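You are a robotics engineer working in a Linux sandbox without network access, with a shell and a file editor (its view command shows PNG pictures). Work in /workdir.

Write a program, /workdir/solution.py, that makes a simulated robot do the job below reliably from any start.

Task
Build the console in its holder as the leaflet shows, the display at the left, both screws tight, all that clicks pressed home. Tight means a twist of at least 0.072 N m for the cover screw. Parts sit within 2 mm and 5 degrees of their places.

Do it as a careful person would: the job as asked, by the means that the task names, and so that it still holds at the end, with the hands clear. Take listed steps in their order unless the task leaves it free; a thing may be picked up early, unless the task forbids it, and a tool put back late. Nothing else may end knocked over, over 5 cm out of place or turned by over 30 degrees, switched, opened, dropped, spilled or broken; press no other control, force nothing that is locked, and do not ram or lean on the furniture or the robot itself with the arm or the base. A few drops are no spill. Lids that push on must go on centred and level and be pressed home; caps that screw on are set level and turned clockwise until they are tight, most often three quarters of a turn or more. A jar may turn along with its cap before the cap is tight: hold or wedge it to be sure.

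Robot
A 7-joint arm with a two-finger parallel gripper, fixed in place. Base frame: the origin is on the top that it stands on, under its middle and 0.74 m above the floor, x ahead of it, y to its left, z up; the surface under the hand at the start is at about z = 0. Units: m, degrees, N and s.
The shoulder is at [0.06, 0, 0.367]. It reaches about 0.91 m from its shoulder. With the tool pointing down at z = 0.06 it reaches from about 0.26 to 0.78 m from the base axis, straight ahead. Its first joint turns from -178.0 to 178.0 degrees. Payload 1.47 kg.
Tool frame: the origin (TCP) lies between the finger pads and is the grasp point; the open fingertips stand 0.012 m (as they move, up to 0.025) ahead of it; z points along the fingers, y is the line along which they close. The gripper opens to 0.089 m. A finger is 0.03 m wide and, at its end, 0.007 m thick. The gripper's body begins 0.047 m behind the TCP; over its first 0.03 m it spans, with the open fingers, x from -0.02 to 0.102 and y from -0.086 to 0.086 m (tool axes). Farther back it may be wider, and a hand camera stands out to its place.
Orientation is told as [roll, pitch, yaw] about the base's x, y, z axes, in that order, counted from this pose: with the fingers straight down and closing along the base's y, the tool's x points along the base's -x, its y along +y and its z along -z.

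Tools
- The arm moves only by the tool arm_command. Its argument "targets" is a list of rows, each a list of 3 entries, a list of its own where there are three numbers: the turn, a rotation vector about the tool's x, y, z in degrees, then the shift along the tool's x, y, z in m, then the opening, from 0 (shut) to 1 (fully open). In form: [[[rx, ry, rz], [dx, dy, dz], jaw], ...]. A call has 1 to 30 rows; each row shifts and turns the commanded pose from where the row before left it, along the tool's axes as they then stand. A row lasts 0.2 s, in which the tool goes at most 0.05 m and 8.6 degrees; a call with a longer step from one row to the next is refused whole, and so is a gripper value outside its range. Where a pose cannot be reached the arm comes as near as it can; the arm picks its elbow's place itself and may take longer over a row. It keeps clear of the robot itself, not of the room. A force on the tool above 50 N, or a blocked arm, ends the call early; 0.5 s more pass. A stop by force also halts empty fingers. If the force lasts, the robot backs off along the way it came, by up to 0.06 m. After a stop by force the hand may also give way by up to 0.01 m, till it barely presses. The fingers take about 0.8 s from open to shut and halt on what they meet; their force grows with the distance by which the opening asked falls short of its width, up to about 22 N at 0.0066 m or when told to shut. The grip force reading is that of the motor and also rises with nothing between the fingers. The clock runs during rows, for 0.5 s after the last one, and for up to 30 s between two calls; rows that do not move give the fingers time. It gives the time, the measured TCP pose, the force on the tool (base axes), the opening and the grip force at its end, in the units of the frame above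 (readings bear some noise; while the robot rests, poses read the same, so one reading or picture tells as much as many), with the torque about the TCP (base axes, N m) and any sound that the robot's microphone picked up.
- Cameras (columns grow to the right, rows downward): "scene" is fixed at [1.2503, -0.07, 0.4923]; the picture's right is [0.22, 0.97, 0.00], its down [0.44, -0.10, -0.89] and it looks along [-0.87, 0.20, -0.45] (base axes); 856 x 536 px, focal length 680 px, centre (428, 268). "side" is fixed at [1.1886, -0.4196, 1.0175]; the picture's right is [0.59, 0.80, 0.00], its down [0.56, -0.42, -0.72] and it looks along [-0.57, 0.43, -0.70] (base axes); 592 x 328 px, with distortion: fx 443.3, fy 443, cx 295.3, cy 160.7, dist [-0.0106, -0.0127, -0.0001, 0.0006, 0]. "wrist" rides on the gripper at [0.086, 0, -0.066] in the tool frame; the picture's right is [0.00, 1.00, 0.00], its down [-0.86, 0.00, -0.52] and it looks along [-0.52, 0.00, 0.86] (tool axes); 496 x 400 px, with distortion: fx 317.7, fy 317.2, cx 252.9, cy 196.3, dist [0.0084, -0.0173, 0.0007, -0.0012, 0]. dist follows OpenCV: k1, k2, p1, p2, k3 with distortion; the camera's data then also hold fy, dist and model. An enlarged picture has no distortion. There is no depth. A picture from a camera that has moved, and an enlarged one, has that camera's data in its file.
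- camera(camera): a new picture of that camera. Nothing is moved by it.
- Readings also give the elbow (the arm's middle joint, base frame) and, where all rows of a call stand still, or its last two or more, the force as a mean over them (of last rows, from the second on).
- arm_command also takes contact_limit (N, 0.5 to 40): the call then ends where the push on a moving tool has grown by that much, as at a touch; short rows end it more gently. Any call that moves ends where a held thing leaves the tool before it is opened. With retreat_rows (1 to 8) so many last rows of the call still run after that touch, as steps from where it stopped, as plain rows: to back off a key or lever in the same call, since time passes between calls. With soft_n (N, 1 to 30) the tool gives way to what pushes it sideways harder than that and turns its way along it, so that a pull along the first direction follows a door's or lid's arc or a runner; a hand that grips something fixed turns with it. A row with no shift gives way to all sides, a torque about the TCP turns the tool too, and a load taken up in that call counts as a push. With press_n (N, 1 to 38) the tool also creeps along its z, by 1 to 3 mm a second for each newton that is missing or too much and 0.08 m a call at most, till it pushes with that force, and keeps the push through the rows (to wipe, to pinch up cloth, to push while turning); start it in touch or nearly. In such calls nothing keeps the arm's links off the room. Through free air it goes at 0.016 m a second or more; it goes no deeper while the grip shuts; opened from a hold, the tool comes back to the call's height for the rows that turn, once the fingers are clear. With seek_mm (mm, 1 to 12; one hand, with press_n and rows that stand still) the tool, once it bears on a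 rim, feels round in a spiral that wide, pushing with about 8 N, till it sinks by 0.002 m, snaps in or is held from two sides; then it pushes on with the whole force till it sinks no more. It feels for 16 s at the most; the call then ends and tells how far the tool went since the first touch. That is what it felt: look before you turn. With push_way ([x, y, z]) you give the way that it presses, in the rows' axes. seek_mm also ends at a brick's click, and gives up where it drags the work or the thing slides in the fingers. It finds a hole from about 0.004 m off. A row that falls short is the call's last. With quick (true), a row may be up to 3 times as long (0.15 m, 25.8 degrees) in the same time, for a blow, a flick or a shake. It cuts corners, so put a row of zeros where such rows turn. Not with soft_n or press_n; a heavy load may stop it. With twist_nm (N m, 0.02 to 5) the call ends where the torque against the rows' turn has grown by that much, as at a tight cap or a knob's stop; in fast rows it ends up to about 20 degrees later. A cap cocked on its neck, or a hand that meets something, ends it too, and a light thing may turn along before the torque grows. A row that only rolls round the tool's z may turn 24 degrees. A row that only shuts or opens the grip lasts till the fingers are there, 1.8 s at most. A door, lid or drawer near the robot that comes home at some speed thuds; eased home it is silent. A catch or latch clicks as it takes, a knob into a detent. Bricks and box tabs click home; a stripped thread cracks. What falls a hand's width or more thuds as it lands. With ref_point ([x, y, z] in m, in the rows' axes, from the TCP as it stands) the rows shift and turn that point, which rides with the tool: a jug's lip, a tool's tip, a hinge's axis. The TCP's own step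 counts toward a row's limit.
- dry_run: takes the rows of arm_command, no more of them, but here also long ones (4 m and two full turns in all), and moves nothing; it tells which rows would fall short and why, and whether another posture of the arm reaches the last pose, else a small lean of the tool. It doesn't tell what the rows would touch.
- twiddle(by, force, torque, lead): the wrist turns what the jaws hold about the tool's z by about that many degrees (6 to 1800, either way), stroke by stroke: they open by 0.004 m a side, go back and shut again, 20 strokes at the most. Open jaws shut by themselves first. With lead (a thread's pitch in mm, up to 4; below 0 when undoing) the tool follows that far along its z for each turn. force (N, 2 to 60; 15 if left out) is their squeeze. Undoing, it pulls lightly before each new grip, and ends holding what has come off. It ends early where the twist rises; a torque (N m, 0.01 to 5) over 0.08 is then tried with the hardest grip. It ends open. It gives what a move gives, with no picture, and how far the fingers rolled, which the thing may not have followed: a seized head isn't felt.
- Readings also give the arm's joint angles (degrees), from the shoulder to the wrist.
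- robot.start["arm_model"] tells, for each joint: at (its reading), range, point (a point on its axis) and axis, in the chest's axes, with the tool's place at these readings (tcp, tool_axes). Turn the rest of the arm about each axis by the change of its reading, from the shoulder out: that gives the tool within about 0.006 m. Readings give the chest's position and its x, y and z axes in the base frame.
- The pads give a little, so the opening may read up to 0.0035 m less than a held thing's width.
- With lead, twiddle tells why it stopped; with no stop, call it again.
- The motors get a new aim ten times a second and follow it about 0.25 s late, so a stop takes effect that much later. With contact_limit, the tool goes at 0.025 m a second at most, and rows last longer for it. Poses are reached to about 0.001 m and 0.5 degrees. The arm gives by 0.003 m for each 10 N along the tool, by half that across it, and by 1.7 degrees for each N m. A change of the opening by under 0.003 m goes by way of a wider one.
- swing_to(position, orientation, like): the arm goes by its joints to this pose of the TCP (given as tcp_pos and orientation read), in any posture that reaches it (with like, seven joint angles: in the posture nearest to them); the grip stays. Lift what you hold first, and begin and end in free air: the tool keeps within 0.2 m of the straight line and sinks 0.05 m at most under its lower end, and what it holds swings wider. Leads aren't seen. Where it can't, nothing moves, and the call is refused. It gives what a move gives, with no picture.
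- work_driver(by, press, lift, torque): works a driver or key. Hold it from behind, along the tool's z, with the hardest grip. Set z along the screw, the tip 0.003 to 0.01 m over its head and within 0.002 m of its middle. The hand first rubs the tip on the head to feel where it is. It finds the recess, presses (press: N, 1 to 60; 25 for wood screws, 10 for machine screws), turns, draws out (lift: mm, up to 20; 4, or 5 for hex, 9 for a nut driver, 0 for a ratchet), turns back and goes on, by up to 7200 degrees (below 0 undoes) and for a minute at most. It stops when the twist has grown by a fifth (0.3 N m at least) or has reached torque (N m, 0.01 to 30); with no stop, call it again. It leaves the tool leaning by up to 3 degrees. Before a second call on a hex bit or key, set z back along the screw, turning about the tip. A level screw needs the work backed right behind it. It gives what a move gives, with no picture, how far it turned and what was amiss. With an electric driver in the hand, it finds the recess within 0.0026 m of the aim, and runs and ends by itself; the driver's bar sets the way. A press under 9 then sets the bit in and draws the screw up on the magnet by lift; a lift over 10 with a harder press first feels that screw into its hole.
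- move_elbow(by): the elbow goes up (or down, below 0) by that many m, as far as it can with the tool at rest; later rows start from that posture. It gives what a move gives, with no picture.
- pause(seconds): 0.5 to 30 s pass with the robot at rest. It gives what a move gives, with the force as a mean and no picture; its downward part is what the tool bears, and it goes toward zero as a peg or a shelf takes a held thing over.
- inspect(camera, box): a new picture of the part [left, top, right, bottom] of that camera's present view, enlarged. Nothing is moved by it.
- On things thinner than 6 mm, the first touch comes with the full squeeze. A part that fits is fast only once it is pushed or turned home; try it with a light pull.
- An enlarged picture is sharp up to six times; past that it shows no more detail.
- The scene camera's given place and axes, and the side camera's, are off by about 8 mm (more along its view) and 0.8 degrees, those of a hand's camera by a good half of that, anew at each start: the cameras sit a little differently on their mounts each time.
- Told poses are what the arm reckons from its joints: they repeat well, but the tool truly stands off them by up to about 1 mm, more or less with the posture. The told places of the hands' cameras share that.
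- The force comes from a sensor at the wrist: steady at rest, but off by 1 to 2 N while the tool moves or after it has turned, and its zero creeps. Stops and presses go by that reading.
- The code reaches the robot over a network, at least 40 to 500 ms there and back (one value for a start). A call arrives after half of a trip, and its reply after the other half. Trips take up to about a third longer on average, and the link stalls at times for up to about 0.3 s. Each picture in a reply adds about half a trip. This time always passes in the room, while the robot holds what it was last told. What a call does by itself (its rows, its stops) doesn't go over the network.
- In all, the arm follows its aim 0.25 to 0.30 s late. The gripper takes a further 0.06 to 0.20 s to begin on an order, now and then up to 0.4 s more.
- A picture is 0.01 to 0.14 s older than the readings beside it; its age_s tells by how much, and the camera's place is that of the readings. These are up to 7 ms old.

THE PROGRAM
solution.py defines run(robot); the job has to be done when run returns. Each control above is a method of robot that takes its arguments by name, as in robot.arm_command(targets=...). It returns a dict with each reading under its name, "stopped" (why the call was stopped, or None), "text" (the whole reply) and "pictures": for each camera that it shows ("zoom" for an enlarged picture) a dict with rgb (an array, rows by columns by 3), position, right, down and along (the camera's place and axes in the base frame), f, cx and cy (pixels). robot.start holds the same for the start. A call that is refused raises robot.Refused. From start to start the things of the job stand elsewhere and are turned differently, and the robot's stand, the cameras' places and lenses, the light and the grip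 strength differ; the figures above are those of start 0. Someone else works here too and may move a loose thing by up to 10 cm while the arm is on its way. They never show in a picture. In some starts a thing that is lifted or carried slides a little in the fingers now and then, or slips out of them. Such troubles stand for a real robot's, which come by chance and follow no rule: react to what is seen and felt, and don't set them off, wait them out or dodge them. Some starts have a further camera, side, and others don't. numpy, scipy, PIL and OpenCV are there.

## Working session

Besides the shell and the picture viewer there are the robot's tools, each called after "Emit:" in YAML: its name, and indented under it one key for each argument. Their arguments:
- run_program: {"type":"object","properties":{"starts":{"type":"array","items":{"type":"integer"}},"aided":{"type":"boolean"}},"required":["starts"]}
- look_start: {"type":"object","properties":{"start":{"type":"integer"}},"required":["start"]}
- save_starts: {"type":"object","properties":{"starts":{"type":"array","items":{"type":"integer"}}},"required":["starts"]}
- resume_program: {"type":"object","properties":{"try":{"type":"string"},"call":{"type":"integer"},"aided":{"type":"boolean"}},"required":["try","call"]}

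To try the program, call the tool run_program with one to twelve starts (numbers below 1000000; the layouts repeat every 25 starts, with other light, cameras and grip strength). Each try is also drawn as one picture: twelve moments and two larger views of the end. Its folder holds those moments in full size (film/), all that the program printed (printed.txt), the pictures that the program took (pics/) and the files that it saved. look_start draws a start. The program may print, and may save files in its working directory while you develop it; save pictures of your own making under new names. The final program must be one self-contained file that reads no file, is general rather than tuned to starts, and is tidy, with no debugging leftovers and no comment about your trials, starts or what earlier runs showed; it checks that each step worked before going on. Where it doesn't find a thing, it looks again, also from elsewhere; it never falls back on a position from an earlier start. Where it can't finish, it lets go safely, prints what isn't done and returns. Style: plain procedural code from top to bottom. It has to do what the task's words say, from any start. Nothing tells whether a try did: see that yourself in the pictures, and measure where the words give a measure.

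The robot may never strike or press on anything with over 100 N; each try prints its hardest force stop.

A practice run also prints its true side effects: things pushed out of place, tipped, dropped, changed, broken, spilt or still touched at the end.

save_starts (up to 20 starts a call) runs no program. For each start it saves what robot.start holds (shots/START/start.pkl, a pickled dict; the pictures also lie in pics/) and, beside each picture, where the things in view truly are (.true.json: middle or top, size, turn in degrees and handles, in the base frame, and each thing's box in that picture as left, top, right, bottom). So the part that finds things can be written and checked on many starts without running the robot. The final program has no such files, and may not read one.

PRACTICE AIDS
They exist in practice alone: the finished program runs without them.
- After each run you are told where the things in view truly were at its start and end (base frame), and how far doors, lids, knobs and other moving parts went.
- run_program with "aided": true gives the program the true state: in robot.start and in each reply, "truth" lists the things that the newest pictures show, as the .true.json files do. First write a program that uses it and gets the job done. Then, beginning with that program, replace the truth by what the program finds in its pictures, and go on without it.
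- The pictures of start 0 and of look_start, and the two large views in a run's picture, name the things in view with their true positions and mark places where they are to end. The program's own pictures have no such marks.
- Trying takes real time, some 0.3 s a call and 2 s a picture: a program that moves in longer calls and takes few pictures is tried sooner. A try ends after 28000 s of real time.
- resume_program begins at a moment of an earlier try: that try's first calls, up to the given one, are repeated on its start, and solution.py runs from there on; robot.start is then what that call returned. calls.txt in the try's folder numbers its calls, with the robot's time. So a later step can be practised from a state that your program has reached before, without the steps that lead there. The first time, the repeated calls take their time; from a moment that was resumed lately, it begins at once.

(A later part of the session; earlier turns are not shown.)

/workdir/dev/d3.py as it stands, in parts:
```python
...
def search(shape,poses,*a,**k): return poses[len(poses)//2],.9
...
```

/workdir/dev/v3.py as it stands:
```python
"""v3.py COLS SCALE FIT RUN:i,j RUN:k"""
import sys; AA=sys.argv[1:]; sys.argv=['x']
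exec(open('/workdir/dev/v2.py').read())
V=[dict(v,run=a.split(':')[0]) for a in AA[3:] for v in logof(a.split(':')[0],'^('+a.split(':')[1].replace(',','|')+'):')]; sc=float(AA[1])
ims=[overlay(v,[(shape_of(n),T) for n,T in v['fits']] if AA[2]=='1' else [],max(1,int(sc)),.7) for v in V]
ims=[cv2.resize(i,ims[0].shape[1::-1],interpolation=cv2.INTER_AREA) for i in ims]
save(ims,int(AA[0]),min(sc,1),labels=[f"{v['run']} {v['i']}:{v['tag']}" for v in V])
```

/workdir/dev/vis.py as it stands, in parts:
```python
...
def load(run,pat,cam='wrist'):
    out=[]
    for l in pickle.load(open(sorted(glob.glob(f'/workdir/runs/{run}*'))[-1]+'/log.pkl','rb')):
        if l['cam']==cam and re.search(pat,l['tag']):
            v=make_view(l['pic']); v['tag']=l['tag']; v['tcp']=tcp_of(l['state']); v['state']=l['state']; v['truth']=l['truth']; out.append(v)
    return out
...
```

Emit:
run_program:
  starts: [60,67,65,64,59,50,74,69]

```text
start 60: the program ran to its end; ended at 455 s after 338 calls; force stops 0; side effects: none; picture: runs/037_start60/film.png
truly, at the start (base frame, m): console shell middle [0.748, -0.188, 0.013], turned -13.0 degrees; display board middle [0.571, 0.066, 0.008], turned 1.0 degrees; key board middle [0.691, -0.029, 0.017], turned -174.0 degrees; console cover middle [0.21, -0.209, 0.013], turned 177.0 degrees; green button middle [0.143, -0.084, 0.011], turned -94.0 degrees; yellow button middle [0.272, 0.021, 0.011], turned -33.0 degrees; red button middle [0.46, -0.234, 0.011], turned 107.0 degrees; cover screw middle [0.233, -0.13, 0.009], turned -9.0 degrees; beeper middle [0.752, -0.079, 0.008], turned 143.0 degrees; display window middle [0.847, -0.051, 0.005], turned -134.0 degrees; speed knob middle [0.466, -0.296, 0.008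], turned -63.0 degrees; safety tag middle [0.446, -0.007, 0.012], turned -94.0 degrees; console leaflet middle [0.446, -0.462, 0.133], turned -179.0 degrees; cross screwdriver middle [0.132, -0.3, 0.015], turned -11.0 degrees
truly, at the end (base frame, m): console shell middle [0.43, -0.1, 0.021], turned -180.0 degrees; display board middle [0.499, -0.099, 0.023], turned -180.0 degrees; key board middle [0.691, -0.029, 0.017], turned -174.0 degrees; console cover middle [0.21, -0.209, 0.013], turned 177.0 degrees; green button middle [0.143, -0.084, 0.011], turned -94.0 degrees; yellow button middle [0.272, 0.021, 0.011], turned -33.0 degrees; red button middle [0.46, -0.234, 0.011], turned 107.0 degrees; cover screw middle [0.233, -0.13, 0.009], turned -9.0 degrees; beeper middle [0.752, -0.079, 0.008], turned 143.0 degrees; display window middle [0.847, -0.051, 0.005], turned -134.0 degrees; speed knob middle [0.466, -0.296, 0.008], turned -63.0 degrees; safety tag middle [0.446, -0.007, 0.012], turned -94.0 degrees; console leaflet middle [0.446, -0.462, 0.133], turned -179.0 degrees
Stopped because the display board was not found. Not done: display board, key board, beeper, green button, yellow button, red button, cover, left screw, right screw, tightening the screws, window, knob, safety tag.
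calls 338 time 448 cpu 43 odd 4

start 67: the program ran to its end; ended at 1230 s after 846 calls; force stops 0; side effects: none; picture: runs/037_start67/film.png
truly, at the start (base frame, m): console shell middle [0.641, -0.315, 0.013], turned 168.0 degrees; display board middle [0.502, 0.06, 0.008], turned -123.0 degrees; key board middle [0.494, -0.069, 0.017], turned 4.0 degrees; console cover middle [0.183, -0.273, 0.013], turned 180.0 degrees; green button middle [0.277, -0.06, 0.011], turned 99.0 degrees; yellow button middle [0.151, -0.204, 0.011], turned 11.0 degrees; red button middle [0.347, -0.068, 0.011], turned 90.0 degrees; cover screw middle [0.116, -0.189, 0.009], turned 92.0 degrees; cover screw middle [0.205, -0.207, 0.009], turned 180.0 degrees; beeper middle [0.595, -0.177, 0.008], turned 69.0 degrees; display window middle [0.844, -0.113, 0.005], turned 124.0 degrees; speed knob middle [0.17, -0.142, 0.008], turned -87.0 degrees; safety tag middle [0.402, -0.338, 0.012], turned 122.0 degrees; cross screwdriver middle [0.107, -0.347, 0.015], turned -4.0 degrees; console leaflet middle [0.407, -0.509, 0.133], turned 180.0 degrees
truly, at the end (base frame, m): console shell middle [0.38, -0.15, 0.021], turned -180.0 degrees; display board middle [0.448, -0.15, 0.023], turned -180.0 degrees; key board middle [0.344, -0.151, 0.032], turned -180.0 degrees; console cover middle [0.38, -0.151, 0.029], turned -180.0 degrees; green button middle [0.38, -0.151, 0.033], turned 113.0 degrees; yellow button middle [0.359, -0.151, 0.033], turned 71.0 degrees; red button middle [0.338, -0.151, 0.033], turned 105.0 degrees; cover screw middle [0.256, -0.15, 0.032], turned 170.0 degrees; beeper middle [0.277, -0.15, 0.019], turned 84.0 degrees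; display window middle [0.448, -0.15, 0.039], turned 180.0 degrees; speed knob middle [0.312, -0.151, 0.046], turned -42.0 degrees; safety tag middle [0.279, -0.151, 0.049], turned -180.0 degrees; cross screwdriver middle [0.108, -0.347, 0.015], turned -4.0 degrees; console leaflet middle [0.407, -0.509, 0.133], turned 180.0 degrees
The console is built.
calls 846 time 1230 cpu 54 odd 2

start 65: the program ran to its end; ended at 575 s after 460 calls; force stops 0; side effects: none; picture: runs/037_start65/film.png
truly, at the start (base frame, m): console shell middle [0.659, -0.23, 0.013], turned -177.0 degrees; display board middle [0.522, 0.088, 0.008], turned -68.0 degrees; key board middle [0.705, -0.129, 0.017], turned -178.0 degrees; console cover middle [0.28, -0.218, 0.013], turned 179.0 degrees; green button middle [0.253, -0.153, 0.011], turned 97.0 degrees; yellow button middle [0.349, -0.283, 0.011], turned -7.0 degrees; red button middle [0.504, -0.017, 0.011], turned -24.0 degrees; cover screw middle [0.118, -0.135, 0.017], turned 180.0 degrees; beeper middle [0.644, -0.3, 0.008], turned -107.0 degrees; display window middle [0.798, -0.331, 0.005], turned -82.0 degrees; speed knob middle [0.593, -0.157, 0.008], turned -96.0 degrees; safety tag middle [0.463, -0.008, 0.012], turned -171.0 degrees
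truly, at the end (base frame, m): console shell middle [0.48, -0.1, 0.021], turned -180.0 degrees; display board middle [0.548, -0.1, 0.023], turned 180.0 degrees; key board middle [0.444, -0.101, 0.032], turned -180.0 degrees; console cover middle [0.48, -0.1, 0.03], turned -180.0 degrees; green button middle [0.48, -0.101, 0.033], turned 144.0 degrees; yellow button middle [0.459, -0.101, 0.033], turned -7.0 degrees; red button middle [0.438, -0.101, 0.033], turned -24.0 degrees; cover screw middle [0.356, -0.1, 0.037], turned -151.0 degrees; cover screw middle [0.604, -0.1, 0.037], turned -90.0 degrees; beeper middle [0.377, -0.1, 0.019], turned -78.0 degrees; display window middle [0.798, -0.331, 0.005], turned -82.0 degrees; speed knob middle [0.593, -0.157, 0.008], turned -96.0 degrees; safety tag middle [0.463, -0.008, 0.012], turned -171.0 degrees; cross screwdriver middle [0.355, -0.251, 0.012], turned 172.0 degrees; console leaflet middle [0.5, -0.457, 0.133], turned 179.0 degrees
Stopped because the driver could not be picked up. Not done: tightening the screws, window, knob, safety tag.
calls 460 time 575 cpu 47 odd 5

start 64: the program ran to its end; ended at 23 s after 16 calls; force stops 0; side effects: none; picture: runs/037_start64/film.png
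truly, at the start (base frame, m): console shell middle [0.663, -0.181, 0.013], turned -6.0 degrees; display board middle [0.695, 0.019, 0.008], turned 106.0 degrees; key board middle [0.771, -0.092, 0.017], turned 166.0 degrees; console cover middle [0.303, -0.183, 0.013], turned 176.0 degrees; green button middle [0.325, 0.048, 0.011], turned 45.0 degrees; yellow button middle [0.485, 0.075, 0.011], turned -74.0 degrees; red button middle [0.416, 0.049, 0.011], turned -28.0 degrees; cover screw middle [0.152, -0.085, 0.017], turned 180.0 degrees; cover screw middle [0.229, -0.023, 0.009], turned -134.0 degrees; beeper middle [0.579, 0.029, 0.008], turned 76.0 degrees; display window middle [0.807, 0.099, 0.005], turned 102.0 degrees; speed knob middle [0.413, 0.104, 0.008], turned -81.0 degrees; safety tag middle [0.305, 0.003, 0.012], turned -161.0 degrees; cross screwdriver middle [0.281, -0.259, 0.015], turned -2.0 degrees; console leaflet middle [0.471, -0.414, 0.133], turned 178.0 degrees
truly, at the end (base frame, m): console shell middle [0.663, -0.181, 0.013], turned -6.0 degrees; display board middle [0.695, 0.019, 0.008], turned 106.0 degrees; key board middle [0.771, -0.092, 0.017], turned 166.0 degrees; console cover middle [0.303, -0.183, 0.013], turned 176.0 degrees; green button middle [0.325, 0.048, 0.011], turned 45.0 degrees; yellow button middle [0.485, 0.075, 0.011], turned -74.0 degrees; red button middle [0.416, 0.049, 0.011], turned -28.0 degrees; cover screw middle [0.229, -0.023, 0.009], turned -134.0 degrees; beeper middle [0.579, 0.029, 0.008], turned 76.0 degrees; display window middle [0.807, 0.099, 0.005], turned 102.0 degrees; speed knob middle [0.413, 0.104, 0.008], turned -81.0 degrees; safety tag middle [0.305, 0.003, 0.012], turned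 -161.0 degrees; console leaflet middle [0.471, -0.414, 0.133], turned 178.0 degrees
Stopped because the holder was not found. Not done: shell, display board, key board, beeper, green button, yellow button, red button, cover, left screw, right screw, tightening the screws, window, knob, safety tag.
calls 16 time 22 cpu 0 odd 0

start 59: the program ran to its end; ended at 1141 s after 768 calls; force stops 0; side effects: none; picture: runs/037_start59/film.png
truly, at the start (base frame, m): console shell middle [0.5, 0.089, 0.013], turned -44.0 degrees; display board middle [0.324, -0.152, 0.008], turned 100.0 degrees; key board middle [0.22, 0.036, 0.017], turned -1.0 degrees; console cover middle [0.704, -0.193, 0.013], turned -44.0 degrees; green button middle [0.597, -0.294, 0.011], turned -48.0 degrees; yellow button middle [0.662, -0.251, 0.011], turned -152.0 degrees; red button middle [0.56, -0.098, 0.011], turned 150.0 degrees; cover screw middle [0.73, -0.328, 0.017], turned -45.0 degrees; cover screw middle [0.754, -0.352, 0.017], turned -45.0 degrees; beeper middle [0.239, 0.229, 0.008], turned -138.0 degrees; display window middle [0.284, 0.177, 0.005], turned 179.0 degrees; speed knob middle [0.521, -0.053, 0.008], turned -156.0 degrees; safety tag middle [0.507, -0.274, 0.012], turned 34.0 degrees
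truly, at the end (base frame, m): console shell middle [0.473, -0.121, 0.021], turned -45.0 degrees; display board middle [0.425, -0.073, 0.023], turned -45.0 degrees; key board middle [0.498, -0.147, 0.032], turned -45.0 degrees; console cover middle [0.473, -0.121, 0.029], turned -45.0 degrees; green button middle [0.473, -0.121, 0.033], turned -63.0 degrees; yellow button middle [0.488, -0.136, 0.033], turned -167.0 degrees; red button middle [0.503, -0.151, 0.033], turned 150.0 degrees; cover screw middle [0.386, -0.033, 0.032], turned -27.0 degrees; cover screw middle [0.561, -0.208, 0.032], turned -73.0 degrees; display window middle [0.425, -0.073, 0.039], turned 135.0 degrees; speed knob middle [0.521, -0.169, 0.046], turned 144.0 degrees; safety tag middle [0.545, -0.192, 0.049], turned -44.0 degrees; cross screwdriver middle [0.814, -0.139, 0.015], turned 155.0 degrees; console leaflet middle [0.654, 0.18, 0.133], turned -42.0 degrees
The console is built.
calls 768 time 1141 cpu 45 odd 0

start 50: the program ran to its end; ended at 381 s after 418 calls; force stops 0; side effects: none; picture: runs/037_start50/film.png
truly, at the start (base frame, m): console shell middle [0.235, 0.291, 0.013], turned -93.0 degrees; display board middle [0.158, 0.011, 0.008], turned 71.0 degrees; key board middle [0.357, -0.049, 0.017], turned 45.0 degrees; console cover middle [0.538, 0.21, 0.013], turned -4.0 degrees; green button middle [0.707, 0.077, 0.011], turned -99.0 degrees; yellow button middle [0.581, -0.098, 0.011], turned 97.0 degrees; red button middle [0.587, 0.298, 0.011], turned 78.0 degrees; cover screw middle [0.798, 0.135, 0.017], turned 0.0 degrees; cover screw middle [0.72, 0.155, 0.009], turned -165.0 degrees; beeper middle [0.442, 0.045, 0.008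], turned -129.0 degrees; display window middle [0.066, 0.275, 0.005], turned -83.0 degrees; speed knob middle [0.763, 0.082, 0.008], turned 44.0 degrees; safety tag middle [0.583, 0.006, 0.012], turned 49.0 degrees; console leaflet middle [0.516, 0.465, 0.133], turned -2.0 degrees
truly, at the end (base frame, m): console shell middle [0.47, 0.1, 0.021], turned 0.0 degrees; display board middle [0.158, 0.011, 0.008], turned 71.0 degrees; key board middle [0.357, -0.049, 0.017], turned 45.0 degrees; console cover middle [0.538, 0.21, 0.013], turned -4.0 degrees; green button middle [0.707, 0.077, 0.011], turned -99.0 degrees; yellow button middle [0.581, -0.098, 0.011], turned 97.0 degrees; red button middle [0.587, 0.298, 0.011], turned 78.0 degrees; cover screw middle [0.798, 0.135, 0.017], turned 0.0 degrees; cover screw middle [0.72, 0.155, 0.009], turned -165.0 degrees; beeper middle [0.442, 0.045, 0.008], turned -129.0 degrees; display window middle [0.066, 0.275, 0.005], turned -83.0 degrees; speed knob middle [0.763, 0.082, 0.008], turned 44.0 degrees; safety tag middle [0.583, 0.006, 0.012], turned 49.0 degrees; console leaflet middle [0.516, 0.465, 0.133], turned -2.0 degrees; cross screwdriver middle [0.754, 0.289, 0.015], turned 178.0 degrees
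Stopped because the display board was not found. Not done: display board, key board, beeper, green button, yellow button, red button, cover, left screw, right screw, tightening the screws, window, knob, safety tag.
calls 418 time 377 cpu 74 odd 0

start 74: the program ran to its end; ended at 1140 s after 880 calls; force stops 0; side effects: none; picture: runs/037_start74/film.png
truly, at the start (base frame, m): console shell middle [0.382, 0.284, 0.013], turned -43.0 degrees; display board middle [0.303, 0.049, 0.008], turned 132.0 degrees; key board middle [0.209, -0.075, 0.017], turned -50.0 degrees; console cover middle [0.695, -0.172, 0.013], turned -50.0 degrees; green button middle [0.461, -0.242, 0.011], turned 2.0 degrees; yellow button middle [0.632, -0.217, 0.011], turned 40.0 degrees; red button middle [0.673, -0.298, 0.011], turned 84.0 degrees; cover screw middle [0.607, -0.406, 0.009], turned -99.0 degrees; cover screw middle [0.754, -0.352, 0.017], turned -45.0 degrees; beeper middle [0.229, 0.146, 0.008], turned -87.0 degrees; display window middle [0.305, 0.195, 0.005], turned -45.0 degrees; speed knob middle [0.526, -0.306, 0.008], turned 45.0 degrees; safety tag middle [0.613, -0.267, 0.012], turned 171.0 degrees; console leaflet middle [0.773, 0.069, 0.133], turned -50.0 degrees
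truly, at the end (base frame, m): console shell middle [0.473, -0.121, 0.021], turned -45.0 degrees; display board middle [0.425, -0.072, 0.023], turned -45.0 degrees; key board middle [0.498, -0.145, 0.032], turned -45.0 degrees; console cover middle [0.473, -0.12, 0.03], turned -45.0 degrees; green button middle [0.473, -0.12, 0.033], turned -13.0 degrees; yellow button middle [0.488, -0.135, 0.033], turned 40.0 degrees; red button middle [0.502, -0.15, 0.033], turned 69.0 degrees; cover screw middle [0.385, -0.033, 0.037], turned -136.0 degrees; cover screw middle [0.561, -0.208, 0.032], turned -78.0 degrees; display window middle [0.425, -0.072, 0.039], turned -45.0 degrees; speed knob middle [0.521, -0.168, 0.046], turned 30.0 degrees; safety tag middle [0.544, -0.192, 0.049], turned 135.0 degrees; cross screwdriver middle [0.788, -0.159, 0.015], turned 135.0 degrees; console leaflet middle [0.773, 0.069, 0.133], turned -50.0 degrees
The console is built.
calls 880 time 1140 cpu 52 odd 6

start 69: the program ran to its end; ended at 1230 s after 794 calls; force stops 0; side effects: none; picture: runs/037_start69/film.png
truly, at the start (base frame, m): console shell middle [0.254, 0.345, 0.013], turned 31.0 degrees; display board middle [0.239, 0.087, 0.008], turned -169.0 degrees; key board middle [0.213, 0.001, 0.017], turned 178.0 degrees; console cover middle [0.622, 0.317, 0.013], turned -2.0 degrees; green button middle [0.631, 0.089, 0.011], turned 44.0 degrees; yellow button middle [0.667, 0.176, 0.011], turned -15.0 degrees; red button middle [0.703, 0.213, 0.011], turned -169.0 degrees; cover screw middle [0.747, 0.125, 0.009], turned 156.0 degrees; cover screw middle [0.707, 0.153, 0.009], turned -125.0 degrees; beeper middle [0.027, 0.325, 0.008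], turned 67.0 degrees; display window middle [0.48, 0.049, 0.005], turned -98.0 degrees; speed knob middle [0.427, 0.316, 0.008], turned 92.0 degrees; safety tag middle [0.451, 0.266, 0.012], turned 134.0 degrees
truly, at the end (base frame, m): console shell middle [0.47, 0.2, 0.021], turned 0.0 degrees; display board middle [0.401, 0.199, 0.023], turned 0.0 degrees; key board middle [0.505, 0.199, 0.032], turned 0.0 degrees; console cover middle [0.47, 0.199, 0.029], turned 0.0 degrees; green button middle [0.469, 0.199, 0.033], turned 29.0 degrees; yellow button middle [0.49, 0.199, 0.033], turned -30.0 degrees; red button middle [0.511, 0.199, 0.033], turned 176.0 degrees; cover screw middle [0.594, 0.2, 0.032], turned 41.0 degrees; display window middle [0.402, 0.199, 0.039], turned -180.0 degrees; speed knob middle [0.537, 0.199, 0.046], turned 48.0 degrees; safety tag middle [0.571, 0.199, 0.049], turned -179.0 degrees; cross screwdriver middle [0.738, 0.393, 0.015], turned -179.0 degrees; console leaflet middle [0.479, 0.562, 0.133], turned 3.0 degrees
The console is built.
calls 794 time 1230 cpu 48 odd 2
```

```bash
cd /workdir; f=runs/037_start60/trace.txt; n=$(grep -n 'fit_part  display' $f | cut -d: -f1); sed -n "$n,\$p" $f | grep -v 'spotted\|unknown\|panorama' | cut -c1-170 | head -60; grep -H '!' runs/037*/trace.txt | cut -c10-180
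```

```text
 192  299.3 fit_part  display board
 192  299.3   fetch  display board ((<-0.0 0.0 33.7 y180.0 t0.0> 24 0.000787))
 192  299.3     take  display board <571.3 66.3 -0.0 y0.5 t0.0> <-0.0 0.0 33.7 y180.0 t0.0> 24
 193  302.0       approach  display board <571.3 66.3 -0.0 y0.5 t0.0> <-0.0 0.0 33.7 y180.0 t0.0>
 193  302.0         travel  <631.3 66.9 103.7 y-179.5 t0.0> <571.3 66.3 33.7 y-179.5 t0.0> -> True
 196  307.6         refine display board [29] 0.74 [-0.4, -0.4, -0.0, -0.0, 0.0, -0.03]
 196  307.6         refine display board [29] 0.55 [0.12, 0.4, -0.0, 0.0, -0.0, -0.02]
 198  310.5         refine display board [29, 30] 0.83 [0.87, 0.13, -1.97, 0.0, -0.0, 0.1]
 198  310.5       approach -> <571.8 66.6 -2.0 y0.6 t0.0>
 201  316.2       refine display board [31] 0.86 [0.16, 0.04, -0.0, 0.01, -0.09, 0.03]
 201  316.2     take -> True F[-0.2 -0.1  0.2] w24.1
 201  316.2   fetch -> None
 201  316.2   put_in  display board
 201  316.2     travel  <497.7 -100.0 72.5 y-0.1 t0.2> -> True
 204  324.3   put_in -> False
 204  324.3   fetch  display board ((<-0.0 0.0 33.7 y180.0 t0.0> 24 0.000787))
 204  324.3     travel  <505.2 -101.6 304.8 y-12.9 t23.9>
 205  325.5       !STOP arm_command stopped in row 1: the held thing left the tool; the commanded pose is now the measured one
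 207  328.9     travel -> True
 218  331.2     travel  <536.7 -128.9 477.8 y-15.1 t33.0> -> True
 230  343.6     travel  <515.2 146.7 484.7 y17.9 t24.0> -> True
 242  354.6     travel  <379.2 -356.2 484.7 y-48.1 t24.0> -> True
 254  366.0     travel  <307.0 -248.1 266.8 y-45.1 t5.0> -> True
 266  377.4     travel  <404.9 60.0 266.8 y9.9 t5.0> -> True
 278  388.8     travel  <325.1 263.8 394.0 y44.9 t15.0> -> True
 290  400.5     travel  <710.5 113.1 373.4 y9.9 t42.0> -> True
 302  412.6     travel  <599.9 -380.0 373.4 y-35.1 t42.0> -> True
 314  423.7     travel  <155.9 -361.5 394.0 y-75.1 t15.0> -> True
 326  435.0     travel  <532.6 -127.8 317.6 y-15.1 t12.0> -> True
start60/trace.txt:  45   49.2   !travel failed -45 [-10.8, 31.5, -0.2, 118.8, 0.2, 29.8, -10.8] <562.1 -97.4 84.0 y-0.3 t0.0>
start60/trace.txt: 154  244.2           !STOP swing_to the held thing left the tool; the commanded pose is now the measured one
start60/trace.txt: 154  244.2         !travel failed -152 [23.4, 24.0, -0.1, 127.2, -1.5, 31.2, -13.6] <488.5 182.4 101.1 y38.2 t2.5>
start60/trace.txt: 205  325.5       !STOP arm_command stopped in row 1: the held thing left the tool; the commanded pose is now the measured one
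start65/trace.txt: 303  384.1           !STOP swing_to the held thing left the tool; the commanded pose is now the measured one
start65/trace.txt: 303  384.1         !travel failed -301 [-70.2, 1.2, 0.2, 162.7, 0.0, 15.9, -72.4] <164.0 -286.1 104.7 y2.4 t0.2>
start65/trace.txt: 328  416.6           !STOP swing_to the held thing left the tool; the commanded pose is now the measured one
start65/trace.txt: 328  416.6         !travel failed -325 [-29.5, 21.4, -0.7, 131.6, 0.3, 27.2, 128.1] <453.1 -230.3 103.7 y-158.5 t0.2>
start65/trace.txt: 329  417.5       !STOP swing_to the held thing left the tool; the commanded pose is now the measured one
start67/trace.txt:  45   30.7   !travel failed -45 [-18.1, 26.8, 0.0, 127.4, 0.1, 25.6, -18.0] <511.0 -147.9 83.8 y-0.2 t0.2>
start67/trace.txt: 412  538.2         !REFUSED swing_to it found no way there; nothing moved
start69/trace.txt: 691 1084.5         !STOP swing_to the held thing left the tool; the commanded pose is now the measured one
start69/trace.txt: 691 1084.5       !travel failed -689 [13.7, 39.8, -7.0, 100.2, -19.8, 54.7, 134.4] <591.9 2.9 101.2 y-113.0 t24.1>
start74/trace.txt: 140  156.0       !STOP swing_to the held thing left the tool; the commanded pose is now the measured one
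start74/trace.txt: 140  156.0     !travel failed -138 [-46.4, 23.1, -1.2, 129.7, 1.3, 27.2, 21.8] <373.4 -343.1 100.0 y-70.4 t0.1>
start74/trace.txt: 396  461.1         !STOP swing_to the held thing left the tool; the commanded pose is now the measured one
start74/trace.txt: 396  461.1       !travel failed -394 [-2.3, 17.1, -0.4, 127.1, 24.5, 29.6, -73.5] <566.5 -0.6 164.8 y50.0 t14.4>
start74/trace.txt: 421  484.9         !REFUSED swing_to it found no way there; nothing moved
start74/trace.txt: 685  894.2         !REFUSED swing_to it found no way there; nothing moved
```

```bash
cd /workdir && f=runs/037_start74/trace.txt; n=$(grep -n 'tighten  left' $f | head -1| cut -d: -f1); sed -n "$n,\$p" $f | cut -c1-150 | head -48
```

```text
 433  502.7   tighten  left screw
 433  502.7     travel  <386.2 -32.2 229.8 y129.2 t0.0> -> True
 437  510.8     measure_driver  1.5 -> True [ -2.5  -0.6 171. ]
 440  510.8     refine cover [93] 0.61 [-0.16, 0.35, -0.01, 0.0, 0.0, -0.01]
 440  510.8     refine cover [93] 0.85 [-0.15, 0.22, -0.01, -0.0, 0.0, 0.0]
 441  512.6     stroke  left screw False
 443  515.3       drive  left screw 135.0 90.0 -> 0.06 F[-0.9  1.   3. ] w31.5 z213.2
 454  531.4     stroke -> 0.15
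 454  531.4   tighten -> True
 454  531.4   tighten  right screw
 454  531.4     travel  <562.0 -206.4 226.7 y112.5 t0.0> -> True
 457  536.6     measure_driver  1.5 -> True [ -2.7  -0.6 172.7]
 460  536.6     refine cover [96] 0.83 [-0.38, -0.64, -0.0, -0.0, -0.0, 0.02]
 461  538.4     stroke  right screw False
 463  541.5       drive  right screw 135.0 90.0 -> 0.03 F[-1.8  0.4  4.5] w31.5 z212.7
 464  544.5       drive  right screw 45.0 180.0 -> -0.05 F[-0.2  0.3  6.1] w31.5 z212.4
 467  554.2     stroke -> -0.06
 468  555.1     measure_driver  1.5 -> True [ -2.7  -0.6 172.7]
 471  555.1     refine cover [99] 0.73 [0.54, -0.6, 0.0, -0.0, -0.0, 0.03]
 471  555.1     refine cover [99] 0.91 [-0.14, -0.26, -0.0, -0.0, -0.0, -0.0]
 472  556.9     stroke  right screw False
 474  560.3       drive  right screw 135.0 90.0 -> 0.05 F[-0.9  0.4  4.4] w31.5 z212.1
 475  563.3       drive  right screw 45.0 6 -> 0.06 F[-1.6  0.6  6.1] w31.5 z212.0
 476  564.9       drive  right screw 39.0 6 -> 0.06 F[-1.1  0.8  6.2] w31.5 z212.0
 477  566.6       drive  right screw 33.0 6 -> 0.06 F[-1.7  1.2  6.4] w31.5 z212.0
 478  568.2       drive  right screw 27.0 6 -> 0.05 F[-1.4  1.3  6.6] w31.5 z212.0
 479  569.8       drive  right screw 21.0 6 -> 0.05 F[-1.7  1.   6.6] w31.5 z212.0
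 480  571.5       drive  right screw 15.0 6 -> 0.07 F[-1.4  1.3  6.8] w31.5 z211.9
 481  573.1       drive  right screw 9 6 -> 0.06 F[-1.6  0.9  6.9] w31.5 z211.9
 482  574.7       drive  right screw 3 6 -> 0.05 F[-1.9  1.   7.4] w31.5 z211.9
 483  576.4       drive  right screw -3 6 -> 0.06 F[-2.1  1.3  7.4] w31.5 z211.9
 484  578.0       drive  right screw -9 6 -> 0.06 F[-1.3  1.2  7.1] w31.5 z211.9
 485  579.6       drive  right screw -15.0 6 -> 0.06 F[-1.4  1.2  7.1] w31.5 z211.9
 486  581.2       drive  right screw -21.0 6 -> 0.05 F[-1.2  1.4  7.1] w31.5 z211.7
 487  582.9       drive  right screw -27.0 6 -> 0.04 F[-1.4  1.4  7.3] w31.5 z212.0
 488  584.5       drive  right screw -33.0 6 -> 0.04 F[-1.   0.8  5.5] w31.5 z212.0
 489  586.1       drive  right screw -39.0 6 -> 0.04 F[-0.7  1.3  5.3] w31.5 z212.0
 490  587.7       drive  right screw -45.0 6 -> 0.03 F[-0.8  2.   5.7] w31.5 z211.6
 491  589.4       drive  right screw -51.0 84.0 -> -0.03 F[0.1 1.4 8.7] w31.5 z211.6
 494  597.5     stroke -> -0.03
 495  598.3     measure_driver  1.5 -> True [ -2.1  -0.9 168. ]
 498  598.3     refine cover [102] 0.94 [-0.28, 0.05, 0.0, 0.0, 0.0, 0.06]
 499  600.0     stroke  right screw False
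 501  603.6       drive  right screw 135.0 90.0 -> 0.05 F[-1.   0.6  4.4] w31.5 z206.4
 502  606.6       drive  right screw 45.0 6 -> 0.06 F[-1.7  0.6  6.2] w31.5 z206.4
 503  608.2       drive  right screw 39.0 6 -> 0.06 F[-1.3  1.1  6.1] w31.5 z206.4
 504  609.9       drive  right screw 33.0 6 -> 0.05 F[-1.5  0.8  6.1] w31.5 z206.7
 505  611.5       drive  right screw 27.0 6 -> 0.06 F[-0.9  0.   4.3] w31.5 z206.7
```

```bash
cd /workdir && cat > dev/tq.py <<'E'
import sys,re
for r in sys.argv[1:]:
    print('==',r); row=''
    for l in open(f'/workdir/runs/{r}/trace.txt'):
        m=re.search(r'drive  (\w+) screw (\S+) (\S+) -> (\S+) F\[(.*?)\].* z(\S+)',l)
        if m:
            a=float(m[2])-float(m[3]); row+=' %.0f:%.0f'%(a,100*float(m[4])) if float(m[3])>7 else ',%.0f'%(100*float(m[4])); z=m[6]; s=m[1][0]
        m=re.search(r'measure_driver .*\[(.*)\]',l)
        if m: tip=' '.join(m[1].split())
        if 'stroke ->' in l: print(s,f'[{tip}]',row,'z',z,l.split('stroke')[1].strip()); row=''
E
python dev/tq.py 037_start74 037_start67 037_start59 037_start69
```

```text
== 037_start74
l [-2.5 -0.6 171.]  45:6 z 213.2 -> 0.15
r [-2.7 -0.6 172.7]  45:3 -135:-5 z 212.4 -> -0.06
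r [-2.7 -0.6 172.7]  45:5,6,6,6,5,5,7,6,5,6,6,6,5,4,4,4,3 -135:-3 z 211.6 -> -0.03
r [-2.1 -0.9 168.]  45:5,6,6,5,6,5,6,6,5,5,4 -135:-4 z 206.3 -> -0.05
r [-2.2 -0.8 168.1]  45:5,5,6,6,7,7,6,4,6,6,5,5,6,3,3,4,3,2 -135:-3 z 205.5 -> -0.02
r [-2. -0.6 167.6]  45:5,6,6,5,5,5,5,6,4,6,3,5,3,4,5,4,2 -135:-4 z 204.8 -> -0.03
r [-1.8 -0.6 167.7]  45:6,5,6,6,6,6,5,6,6,4,5,5,5,5,3 -135:-3 z 204.4 -> -0.03
r [-1.8 -0.6 168.]  117:2 99:3 81:4,4,6,5,5,5,5,6,5,5,2 3:6,6,6,6,4,5,5,3 -57:3 -75:1 -93:0 -111:0 -129:-2,-3 z 203.8 -> -0.03
r [-1.7 -0.6 168.1]  117:0 99:1 81:4,5,6,5,5,6,5,6,6,6,5,5,7,5,6,6,6,6,4,4,3 -57:3 -75:2 -93:0 -111:-2 -129:1,3 z 203.3 -> 0.03
r [-1.6 -0.6 168.2]  117:18 z 203.9 -> 0.18
== 037_start67
l [2.5 -1.6 174.7]  45:1 -135:2 z 214.1 -> 0.02
l [1.4 -1.6 174.7]  45:0 -135:0 z 213.4 -> -0.01
l [1. -1.4 174.8]  45:1 -135:2 z 213.0 -> 0.02
l [0.6 -1.3 174.8]  45:-1 -135:1 z 212.3 -> 0
l [0.4 -1.1 174.2]  45:0 -135:2 z 211.7 -> 0.03
l [0.2 -0.9 174.5]  45:0 -135:1 z 211.2 -> 0.02
l [0.1 -0.9 174.3]  117:0 99:1 81:0 63:0 45:-1 27:-1 9:-1 -9:-1 -27:0 -45:0 -63:1 -81:0 -99:2 -117:0 -135:0 z 210.5 -> -0.01
l [-0.3 -0.7 174.6]  117:1 99:1 81:0 63:2 45:0 27:0 9:0 -9:1 -27:1 -45:1 -63:1 -81:0 -99:1 -117:0 -135:1 z 209.7 -> 0.02
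l [-0.3 -0.6 174.2]  117:0 99:-2 81:1 63:11,16 z 209.6 -> 0.15
r [-0.1 -0.6 174.2]  45:0 -135:1 z 214.3 -> 0.01
r [0.1 -0.6 174.3]  45:0 -135:1 z 213.8 -> 0.01
r [3.6 -0.9 176.]  45:0 -135:1 z 212.9 -> 0.02
r [1.5 -0.6 174.1]  45:1 -135:2 z 212.4 -> 0.02
r [1.2 -0.6 174.3]  45:0 -135:0 z 211.9 -> -0.01
r [0.6 -0.6 174.7]  45:0 -135:2 z 211.4 -> 0.03
r [0.5 -0.6 174.3]  117:0 99:1 81:0 63:1 45:1 27:0 9:0 -9:0 -27:0 -45:0 -63:1 -81:1 -99:0 -117:0 -135:2 z 210.5 -> 0.02
r [0. -0.6 174.2]  117:1 99:1 81:1 63:0 45:0 27:1 9:0 -9:0 -27:1 -45:1 -63:0 -81:1 -99:1 -117:1 -135:3 z 210.0 -> 0.03
r [-0.3 -0.6 174.2]  117:7,13 z 209.8 -> 0.14
== 037_start59
l [-1.6 -0.4 175.5]  45:-2 -135:1 z 216.7 -> 0
l [-1.1 -0.4 175.4]  45:1 -135:0 z 216.0 -> 0.01
l [-0.6 -0.4 175.3]  45:-1 -135:1 z 215.4 -> 0
l [-0.1 -0.4 174.4]  45:-2 -135:2 z 214.8 -> 0.03
l [-0.6 -0.4 175.3]  45:-1 -135:0 z 214.3 -> 0
l [-0.7 -0.4 175.3]  45:1 -135:1 z 213.6 -> 0.02
l [-0.7 -0.3 175.3]  117:0 99:0 81:-1 63:-1 45:-1 27:-2 9:-2 -9:-2 -27:-3 -45:-2 -63:0 -81:-2 -99:0 -117:1 -135:0 z 213.0 -> 0
l [-1. -0.4 175.2]  117:-1 99:0 81:-1 63:-1 45:-1 27:-1 9:-1 -9:0 -27:-1 -45:0 -63:0 -81:-1 -99:0 -117:0 -135:1 z 212.4 -> 0.02
l [-1.5 -0.4 175.2]  117:1 99:-1 81:3,4,9,11 z 212.2 -> 0.12
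r [0. -0.5 174.9]  45:-2 -135:0 z 216.3 -> -0.01
r [0. -0.5 175.3]  45:-1 -135:2 z 215.6 -> 0.03
r [0.1 -0.5 175.1]  45:0 -135:1 z 215.1 -> 0.02
r [0. -0.5 175.3]  45:0 -135:1 z 214.5 -> 0.01
r [-0.2 -0.5 175.3]  45:1 -135:2 z 214.0 -> 0.02
r [-0.2 -0.5 175.6]  45:-1 -135:0 z 213.2 -> 0
r [-0.3 -0.5 175.2]  117:1 99:0 81:0 63:-1 45:-2 27:-1 9:-1 -9:-2 -27:-1 -45:-1 -63:-1 -81:0 -99:0 -117:-1 -135:1 z 212.5 -> 0.01
r [-0.6 -0.5 175.2]  117:-1 99:0 81:-2 63:-3 45:-2 27:-2 9:-1 -9:-3 -27:-1 -45:-1 -63:-2 -81:0 -99:1 -117:-1 -135:8,11,15 z 212.2 -> 0.15
== 037_start69
l [-3.4 -2.4 175.5]  45:1 -135:0 z 215.8 -> 0.01
l [-4.4 -0.5 173.1]  45:-1 -135:-1 z 212.9 -> -0.01
l [-4.4 -0.5 173.4]  45:1 -135:1 z 212.5 -> 0.02
l [-4.4 -0.5 173.4]  45:1 -135:1 z 211.7 -> 0.01
l [-4.2 -0.5 173.4]  45:2 -135:2 z 211.2 -> 0.03
l [-4.1 -0.5 173.4]  45:2 -135:3 z 210.6 -> 0.03
l [-4. -0.5 173.5]  117:-1 99:0 81:1 63:1 45:0 27:1 9:-1 -9:0 -27:1 -45:0 -63:1 -81:0 -99:1 -117:0 -135:0 z 209.8 -> -0.01
l [-3.6 -0.6 173.4]  117:1 99:0 81:1 63:1 45:2 27:0 9:1 -9:2 -27:0 -45:2 -63:2 -81:2 -99:1 -117:1 -135:2 z 209.4 -> 0.02
l [-3.6 -0.7 173.4]  117:1 99:4,5,9,12 z 209.1 -> 0.12
r [-3. -0.8 173.3]  45:1 -135:2 z 213.3 -> 0.01
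r [-4.6 -0.9 169.1]  45:2 -135:0 z 208.5 -> -0.01
r [-4.5 -0.9 169.1]  45:1 -135:1 z 208.0 -> 0.01
r [-4.3 -0.7 169.1]  45:0 -135:1 z 207.3 -> 0.02
r [-4.1 -0.7 168.8]  45:2 -135:2 z 206.9 -> 0.03
r [-4.8 -0.7 166.5]  45:1 -135:0 z 204.7 -> -0.01
r [-4.1 -0.6 166.5]  117:1 99:-1 81:-2 63:1 45:1 27:2 9:1 -9:1 -27:2 -45:0 -63:1 -81:0 -99:3 -117:1 -135:1 z 202.3 -> 0.01
r [-3. -0.5 164.3]  117:0 99:0 81:1 63:0 45:-1 27:0 9:1 -9:1 -27:1 -45:0 -63:0 -81:1 -99:1 -117:-1 -135:1 z 201.6 -> 0
r [-8.6 -0.1 159.4]  117:6,10,15 z 194.9 -> 0.15
```

```bash
cd /workdir && f=runs/037_start65/trace.txt; n=$(grep -n 'tighten_screws' $f | head -1| cut -d: -f1); sed -n "$n,\$p" $f | grep -v 'unknown\|panorama\|plan_move' | cut -c1-140 | head -70; f=runs/037_start74/trace.txt; n=$(grep -n '!STOP' $f | head -1| cut -d: -f1); sed -n "$((n-4)),$((n+10))p" $f | cut -c1-140
```

```text
 290  365.2 tighten_screws 
 290  365.2   fetch  driver ((<-70.0 0.0 26.3 y-0.0 t58.0> 33 0))
 290  365.2     relocate  driver 
 290  365.2       take  driver <216.4 -286.1 -0.0 y1.5 t0.0> <-52.0 -0.0 33.4 y-0.0 t0.0> 32
 291  367.8         approach  driver <216.4 -286.1 -0.0 y1.5 t0.0> <-52.0 -0.0 33.4 y-0.0 t0.0>
 291  367.8           travel  <104.5 -289.1 103.4 y1.5 t0.0> <164.5 -287.5 33.4 y1.5 t0.0> -> True
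 296  374.5           refine driver [62] 0.73 [-0.03, 0.16, -0.0, 0.0, -0.0, 0.51]
 296  374.5           refine driver [62] 0.66 [-0.33, -2.44, -0.0, 0.0, 0.0, 1.89]
 298  376.5           refine driver [62, 63] 0.68 [-0.92, -0.2, -1.4, 0.0, -0.0, 0.07]
 298  376.5         approach -> <216.4 -285.2 -1.4 y2.1 t0.0>
 301  381.2         refine driver [64] 0.35 [0.26, 0.02, -0.0, 0.0, -0.08, 0.06]
 301  381.2       take -> True F[0.  0.  0.3] w33.6
 301  381.2       set_down  <403.8 -249.8 0.0 y-153.2 t0.0>
 301  381.2         travel  <450.5 -226.7 52.7 y-152.9 t0.2>
 303  384.1           !STOP swing_to the held thing left the tool; the commanded pose is now the measured one
 303  384.1         travel -> False
 303  384.1         !travel failed -301 [-70.2, 1.2, 0.2, 162.7, 0.0, 15.9, -72.4] <164.0 -286.1 104.7 y2.4 t0.2>
 303  384.1       set_down -> False
 303  384.1     relocate -> False
 303  384.1     travel  <187.9 -351.8 313.7 y-70.0 t15.2> -> True
 316  389.7     spotted driver <210.1 -262.1 -0.0 y-3.4 t0.0>
 316  389.7     relocate  driver 
 316  389.7       take  driver <210.1 -262.1 -0.0 y-3.4 t0.0> <-52.0 -0.0 33.4 y-0.0 t0.0> 32
 317  396.8         approach  driver <210.1 -262.1 -0.0 y-3.4 t0.0> <-52.0 -0.0 33.4 y-0.0 t0.0>
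 317  396.8           travel  <98.3 -255.4 103.4 y-3.4 t0.0> <158.2 -259.0 33.4 y-3.4 t0.0> -> True
 320  400.4           refine driver [66] 0.79 [-0.14, 1.83, -0.0, -0.0, -0.0, 1.94]
 320  400.4           refine driver [66] 0.67 [0.78, -2.2, -0.0, 0.0, 0.0, 1.75]
 322  402.4           refine driver [66, 67] 0.68 [-0.03, -0.15, -0.42, -0.0, -0.0, -0.22]
 322  402.4         approach -> <210.0 -263.3 -0.4 y-3.9 t0.0>
 325  407.1         refine driver [68] 0.51 [-0.09, -0.18, 0.0, -0.0, 0.0, -0.4]
 325  407.1       take -> True F[-0.2  0.2  0.5] w30.0
 325  407.1       set_down  <403.8 -249.8 0.0 y-159.2 t0.0>
 325  407.1         travel  <452.7 -231.4 51.4 y-158.7 t0.1>
 328  416.6           !STOP swing_to the held thing left the tool; the commanded pose is now the measured one
 328  416.6         travel -> False
 328  416.6         !travel failed -325 [-29.5, 21.4, -0.7, 131.6, 0.3, 27.2, 128.1] <453.1 -230.3 103.7 y-158.5 t0.2>
 328  416.6       set_down -> False
 328  416.6     relocate -> False
 328  416.6     travel  <460.1 -234.4 304.8 y-30.4 t23.9>
 329  417.5       !STOP swing_to the held thing left the tool; the commanded pose is now the measured one
 332  424.1     travel -> True
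 343  426.2     spotted driver <410.3 -293.4 -0.0 y-178.2 t0.0>
 343  426.2     relocate  driver 
 343  426.2       take  driver <410.3 -293.4 -0.0 y-178.2 t0.0> <-52.0 0.0 33.4 y180.0 t0.0> 32
 344  433.4         approach  driver <410.3 -293.4 -0.0 y-178.2 t0.0> <-52.0 0.0 33.4 y180.0 t0.0>
 344  433.4           travel  <402.3 -293.7 103.4 y1.8 t0.0> <462.3 -291.8 33.4 y1.8 t0.0> -> True
 347  436.4           refine driver [70] 0.81 [-0.05, -0.21, 0.0, -0.0, -0.0, -0.1]
 347  436.4           refine driver [70] 0.40 [-0.61, 0.53, 0.0, -0.0, 0.0, -0.2]
 349  438.4           refine driver [70, 71] 0.71 [-0.29, 0.04, 0.23, 0.0, -0.0, 0.11]
 349  438.4         approach -> <410.7 -293.2 0.2 y-178.2 t0.0>
 352  443.0         refine driver [72] 0.51 [0.08, -0.16, -0.0, 0.0, -0.02, -0.19]
 352  443.0       take -> True F[0.3 0.3 0.2] w30.0
 352  443.0       set_down  <342.4 -254.3 0.0 y179.7 t0.0>
 352  443.0         travel  <394.2 -255.0 50.6 y-0.1 t0.1> -> True
 356  447.2         check_grip  
 356  447.2           refine driver [73] 0.53 [-0.01, -0.19, -0.01, -0.0, 0.0, -0.12]
 356  447.2           refine driver [73] 0.66 [1.53, -0.15, -1.09, -0.0, -0.49, 0.06]
 356  447.2         check_grip -> None [-62.6  -0.9  36.6  -0.4 175.4  -0.2]
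 356  447.2         lower  <401.8 -255.3 41.5 y-0.0 t4.6> -> None F[0.8 0.3 0.6] w30.0
 362  454.6         release  <342.4 -254.3 0.0 y179.7 t0.0> -> None F[-0.1  0.1 -0.3] w38.8
 364  457.4       set_down -> True
 364  457.4     relocate -> True
 364  457.4     take  driver <342.4 -254.3 0.0 y179.7 t0.0> <-70.0 0.0 26.3 y-0.0 t58.0> 33
 366  459.4       approach  driver <342.4 -254.3 0.0 y179.7 t0.0> <-70.0 0.0 26.3 y-0.0 t58.0>
 366  459.4         travel  <445.3 -254.8 105.8 y179.7 t58.0> <412.4 -254.6 26.3 y179.7 t58.0> -> True
 371  467.4         refine driver [74] 0.73 [-0.3, -0.67, 0.0, 0.0, -0.0, 0.02]
 371  467.4         refine driver [74] 0.43 [-0.29, -0.69, 0.0, 0.0, -0.0, 0.29]
 371  467.4       approach -> None
 371  467.4     take -> False F[-0.2 -0.1 -0.1] w42.0
 371  467.4     take  driver <351.3 -254.9 0.0 y178.2 t0.0> <-70.0 0.0 26.3 y-0.0 t58.0> 33
 138  153.8     take -> True F[0.1 0.1 0. ] w12.2
 138  153.8   fetch -> None
 138  153.8   put_in  key board
 138  153.8     travel  <495.1 -142.0 66.9 y-45.0 t0.1>
 140  156.0       !STOP swing_to the held thing left the tool; the commanded pose is now the measured one
 140  156.0     travel -> False
 140  156.0     !travel failed -138 [-46.4, 23.1, -1.2, 129.7, 1.3, 27.2, 21.8] <373.4 -343.1 100.0 y-70.4 t0.1>
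 140  156.0   put_in -> False
 140  156.0   fetch  key board ((<-4.5 0.0 28.7 y180.0 t0.0> 12 1.31) (<-4.5 -0.0 28.7 y-0.0 t0.0> 12 0.00704))
 140  156.0     travel  <378.8 -349.1 304.8 y-47.6 t23.9> -> True
 153  160.4     panorama 29
 153  160.4     spotted key board <371.0 -348.3 -0.0 y-84.4 t0.0>
 153  160.4     unknown: []
 153  160.4     take  key board <371.0 -348.3 -0.0 y-84.4 t0.0> <-4.5 -0.0 28.7 y-0.0 t0.0> 12
 154  165.8       approach  key board <371.0 -348.3 -0.0 y-84.4 t0.0> <-4.5 -0.0 28.7 y-0.0 t0.0>
```

```bash
cd /workdir && f=runs/037_start65/trace.txt; n=$(grep -n ' 371 ' $f | tail -1| cut -d: -f1); sed -n "$n,\$p" $f | grep -v 'unknown\|panorama\|plan_move\|travel\|approach  d' | cut -c1-120 | head -40; python dev/v3.py 3 0.5 0 037_start65:62,64,66,68,73,74,75,76,77
```

```text
 371  467.4     take  driver <351.3 -254.9 0.0 y178.2 t0.0> <-70.0 0.0 26.3 y-0.0 t58.0> 33
 375  471.1         refine driver [75] 0.71 [-0.06, -0.08, 0.0, -0.0, -0.0, -0.06]
 375  471.1         refine driver [75] 0.39 [-0.91, -0.22, -0.0, 0.0, 0.0, -0.13]
 377  473.2         refine driver [75, 76] 0.76 [-0.19, 0.05, 0.77, -0.0, 0.0, 0.01]
 377  473.2       approach -> <351.6 -254.9 0.8 y178.2 t0.0>
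 381  480.7     take -> False F[0.1 0.1 0.1] w42.0
 396  489.5     spotted driver <352.6 -254.8 -0.0 y177.5 t0.0>
 396  489.5     take  driver <352.6 -254.8 -0.0 y177.5 t0.0> <-70.0 0.0 26.3 y-0.0 t58.0> 33
 401  502.4         refine driver [78] 0.79 [0.1, 0.08, 0.0, 0.0, -0.0, 0.02]
 401  502.4         refine driver [78] 0.34 [0.26, -0.41, -0.0, 0.0, -0.0, -0.07]
 403  504.4         refine driver [78, 79] 0.76 [0.01, 0.17, 0.51, 0.0, -0.0, 0.03]
 403  504.4       approach -> <351.2 -255.0 0.5 y177.5 t0.0>
 407  511.9     take -> False F[0.1 0.2 0.2] w42.0
 422  520.5     spotted driver <352.4 -254.2 -0.0 y176.6 t0.0>
 422  520.5     take  driver <352.4 -254.2 -0.0 y176.6 t0.0> <-70.0 0.0 26.3 y-0.0 t58.0> 33
 427  533.1         refine driver [81] 0.72 [-0.62, -0.66, 0.0, 0.0, -0.0, 0.03]
 427  533.1         refine driver [81] 0.36 [0.2, 0.47, 0.0, -0.0, 0.0, -0.22]
 429  535.2         refine driver [81, 82] 0.73 [-0.38, 0.03, 0.83, 0.0, -0.0, -0.02]
 429  535.2       approach -> <350.9 -254.7 0.8 y176.6 t0.0>
 433  542.9     take -> False F[ 0.  -0.   0.4] w42.0
 448  551.7     spotted driver <351.8 -254.7 -0.0 y175.5 t0.0>
 448  551.7     take  driver <351.8 -254.7 -0.0 y175.5 t0.0> <-70.0 0.0 26.3 y-0.0 t58.0> 33
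 453  564.2         refine driver [84] 0.78 [0.17, 0.2, 0.0, 0.0, -0.0, 0.03]
 453  564.2         refine driver [84] 0.40 [0.01, -0.39, -0.0, 0.0, -0.0, -0.21]
 455  566.3         refine driver [84, 85] 0.70 [-0.22, 0.17, 0.61, -0.0, -0.0, 0.02]
 455  566.3       approach -> <350.6 -255.0 0.6 y175.6 t0.0>
 459  574.2     take -> False F[-0.1  0.1  0. ] w42.0
```

View /workdir/view/m1.jpg

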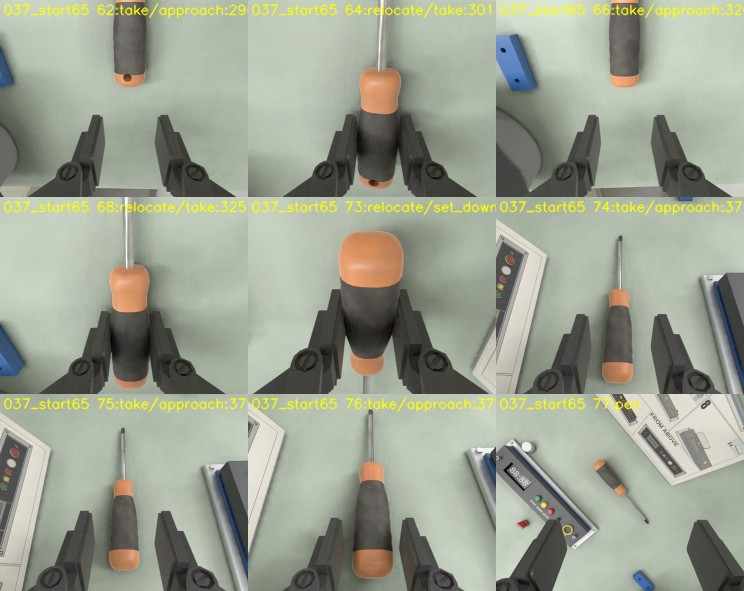

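```bash
cd /workdir && cat runs/037_start64/trace.txt | cut -c1-120; f=runs/037_start50/trace.txt; grep -n 'displ' $f | cut -c1-130 | head -12; python - <<'E'
import cv2,numpy as np,glob,pickle
L=pickle.load(open('runs/037_start64/log.pkl','rb')); a=[cv2.imdecode(l['png'],1)[...,::-1] for l in L[:2]]
L=pickle.load(open('runs/037_start50/log.pkl','rb')); P=[l for l in L if l['tag']=='pan']; b=[cv2.resize(cv2.imdecode(P[i]['png'],1)[...,::-1],(496,400),interpolation=cv2.INTER_AREA) for i in (0,2,3,4)]
a+=b
cv2.imwrite('view/m1.jpg',np.vstack([np.hstack(a[:3]),np.hstack(a[3:6])]))
E
```

```text
   0    0.0 survey 
   1    1.2   holder_bearing 
   1    1.2     travel  <551.7 -45.6 477.8 y-5.3 t33.0> -> True
   4    6.1     travel  <550.3 -58.7 477.8 y-6.8 t33.0> -> True
   7    9.2     travel  <553.8 0.0 477.8 y-0.0 t33.0> -> True
  10   12.6     travel  <464.5 283.2 477.8 y35.0 t33.0> -> True
  13   16.3     travel  <464.5 -283.2 477.8 y-35.0 t33.0> -> True
4649:  54   46.1   spotted display board <362.3 -45.4 -0.0 y45.0 t0.0>
4695: 104  115.3 fit_part  display board
4696: 104  115.3   fetch  display board ((<-0.0 0.0 33.7 y180.0 t0.0> 24 1.59) (<0.0 -0.0 33.7 y-0.0 t0.0> 24 0.00163))
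4697: 104  115.3     take  display board <362.3 -45.4 -0.0 y45.0 t0.0> <0.0 -0.0 33.7 y-0.0 t0.0> 24
4698: 105  117.3       approach  display board <362.3 -45.4 -0.0 y45.0 t0.0> <0.0 -0.0 33.7 y-0.0 t0.0>
4700: 108  120.9         refine display board [18] 0.47 [-0.46, 0.12, -0.0, 0.0, -0.0, 0.24]
4701: 108  120.9         refine display board [18] 0.41 [-0.32, -0.01, -0.0, -0.0, 0.0, 0.03]
4706: 121  126.6     spotted display board <362.0 -44.8 -0.0 y-134.9 t0.0>
4708: 121  126.6     take  display board <362.0 -44.8 -0.0 y-134.9 t0.0> <0.0 -0.0 33.7 y-0.0 t0.0> 24
4709: 122  133.6       approach  display board <362.0 -44.8 -0.0 y-134.9 t0.0> <0.0 -0.0 33.7 y-0.0 t0.0>
4711: 125  138.4         refine display board [20] 0.48 [-0.03, 0.15, -0.0, 0.0, -0.0, 0.04]
4712: 125  138.4         refine display board [20] 0.47 [0.53, -0.16, -0.0, -0.0, 0.0, 0.05]
```

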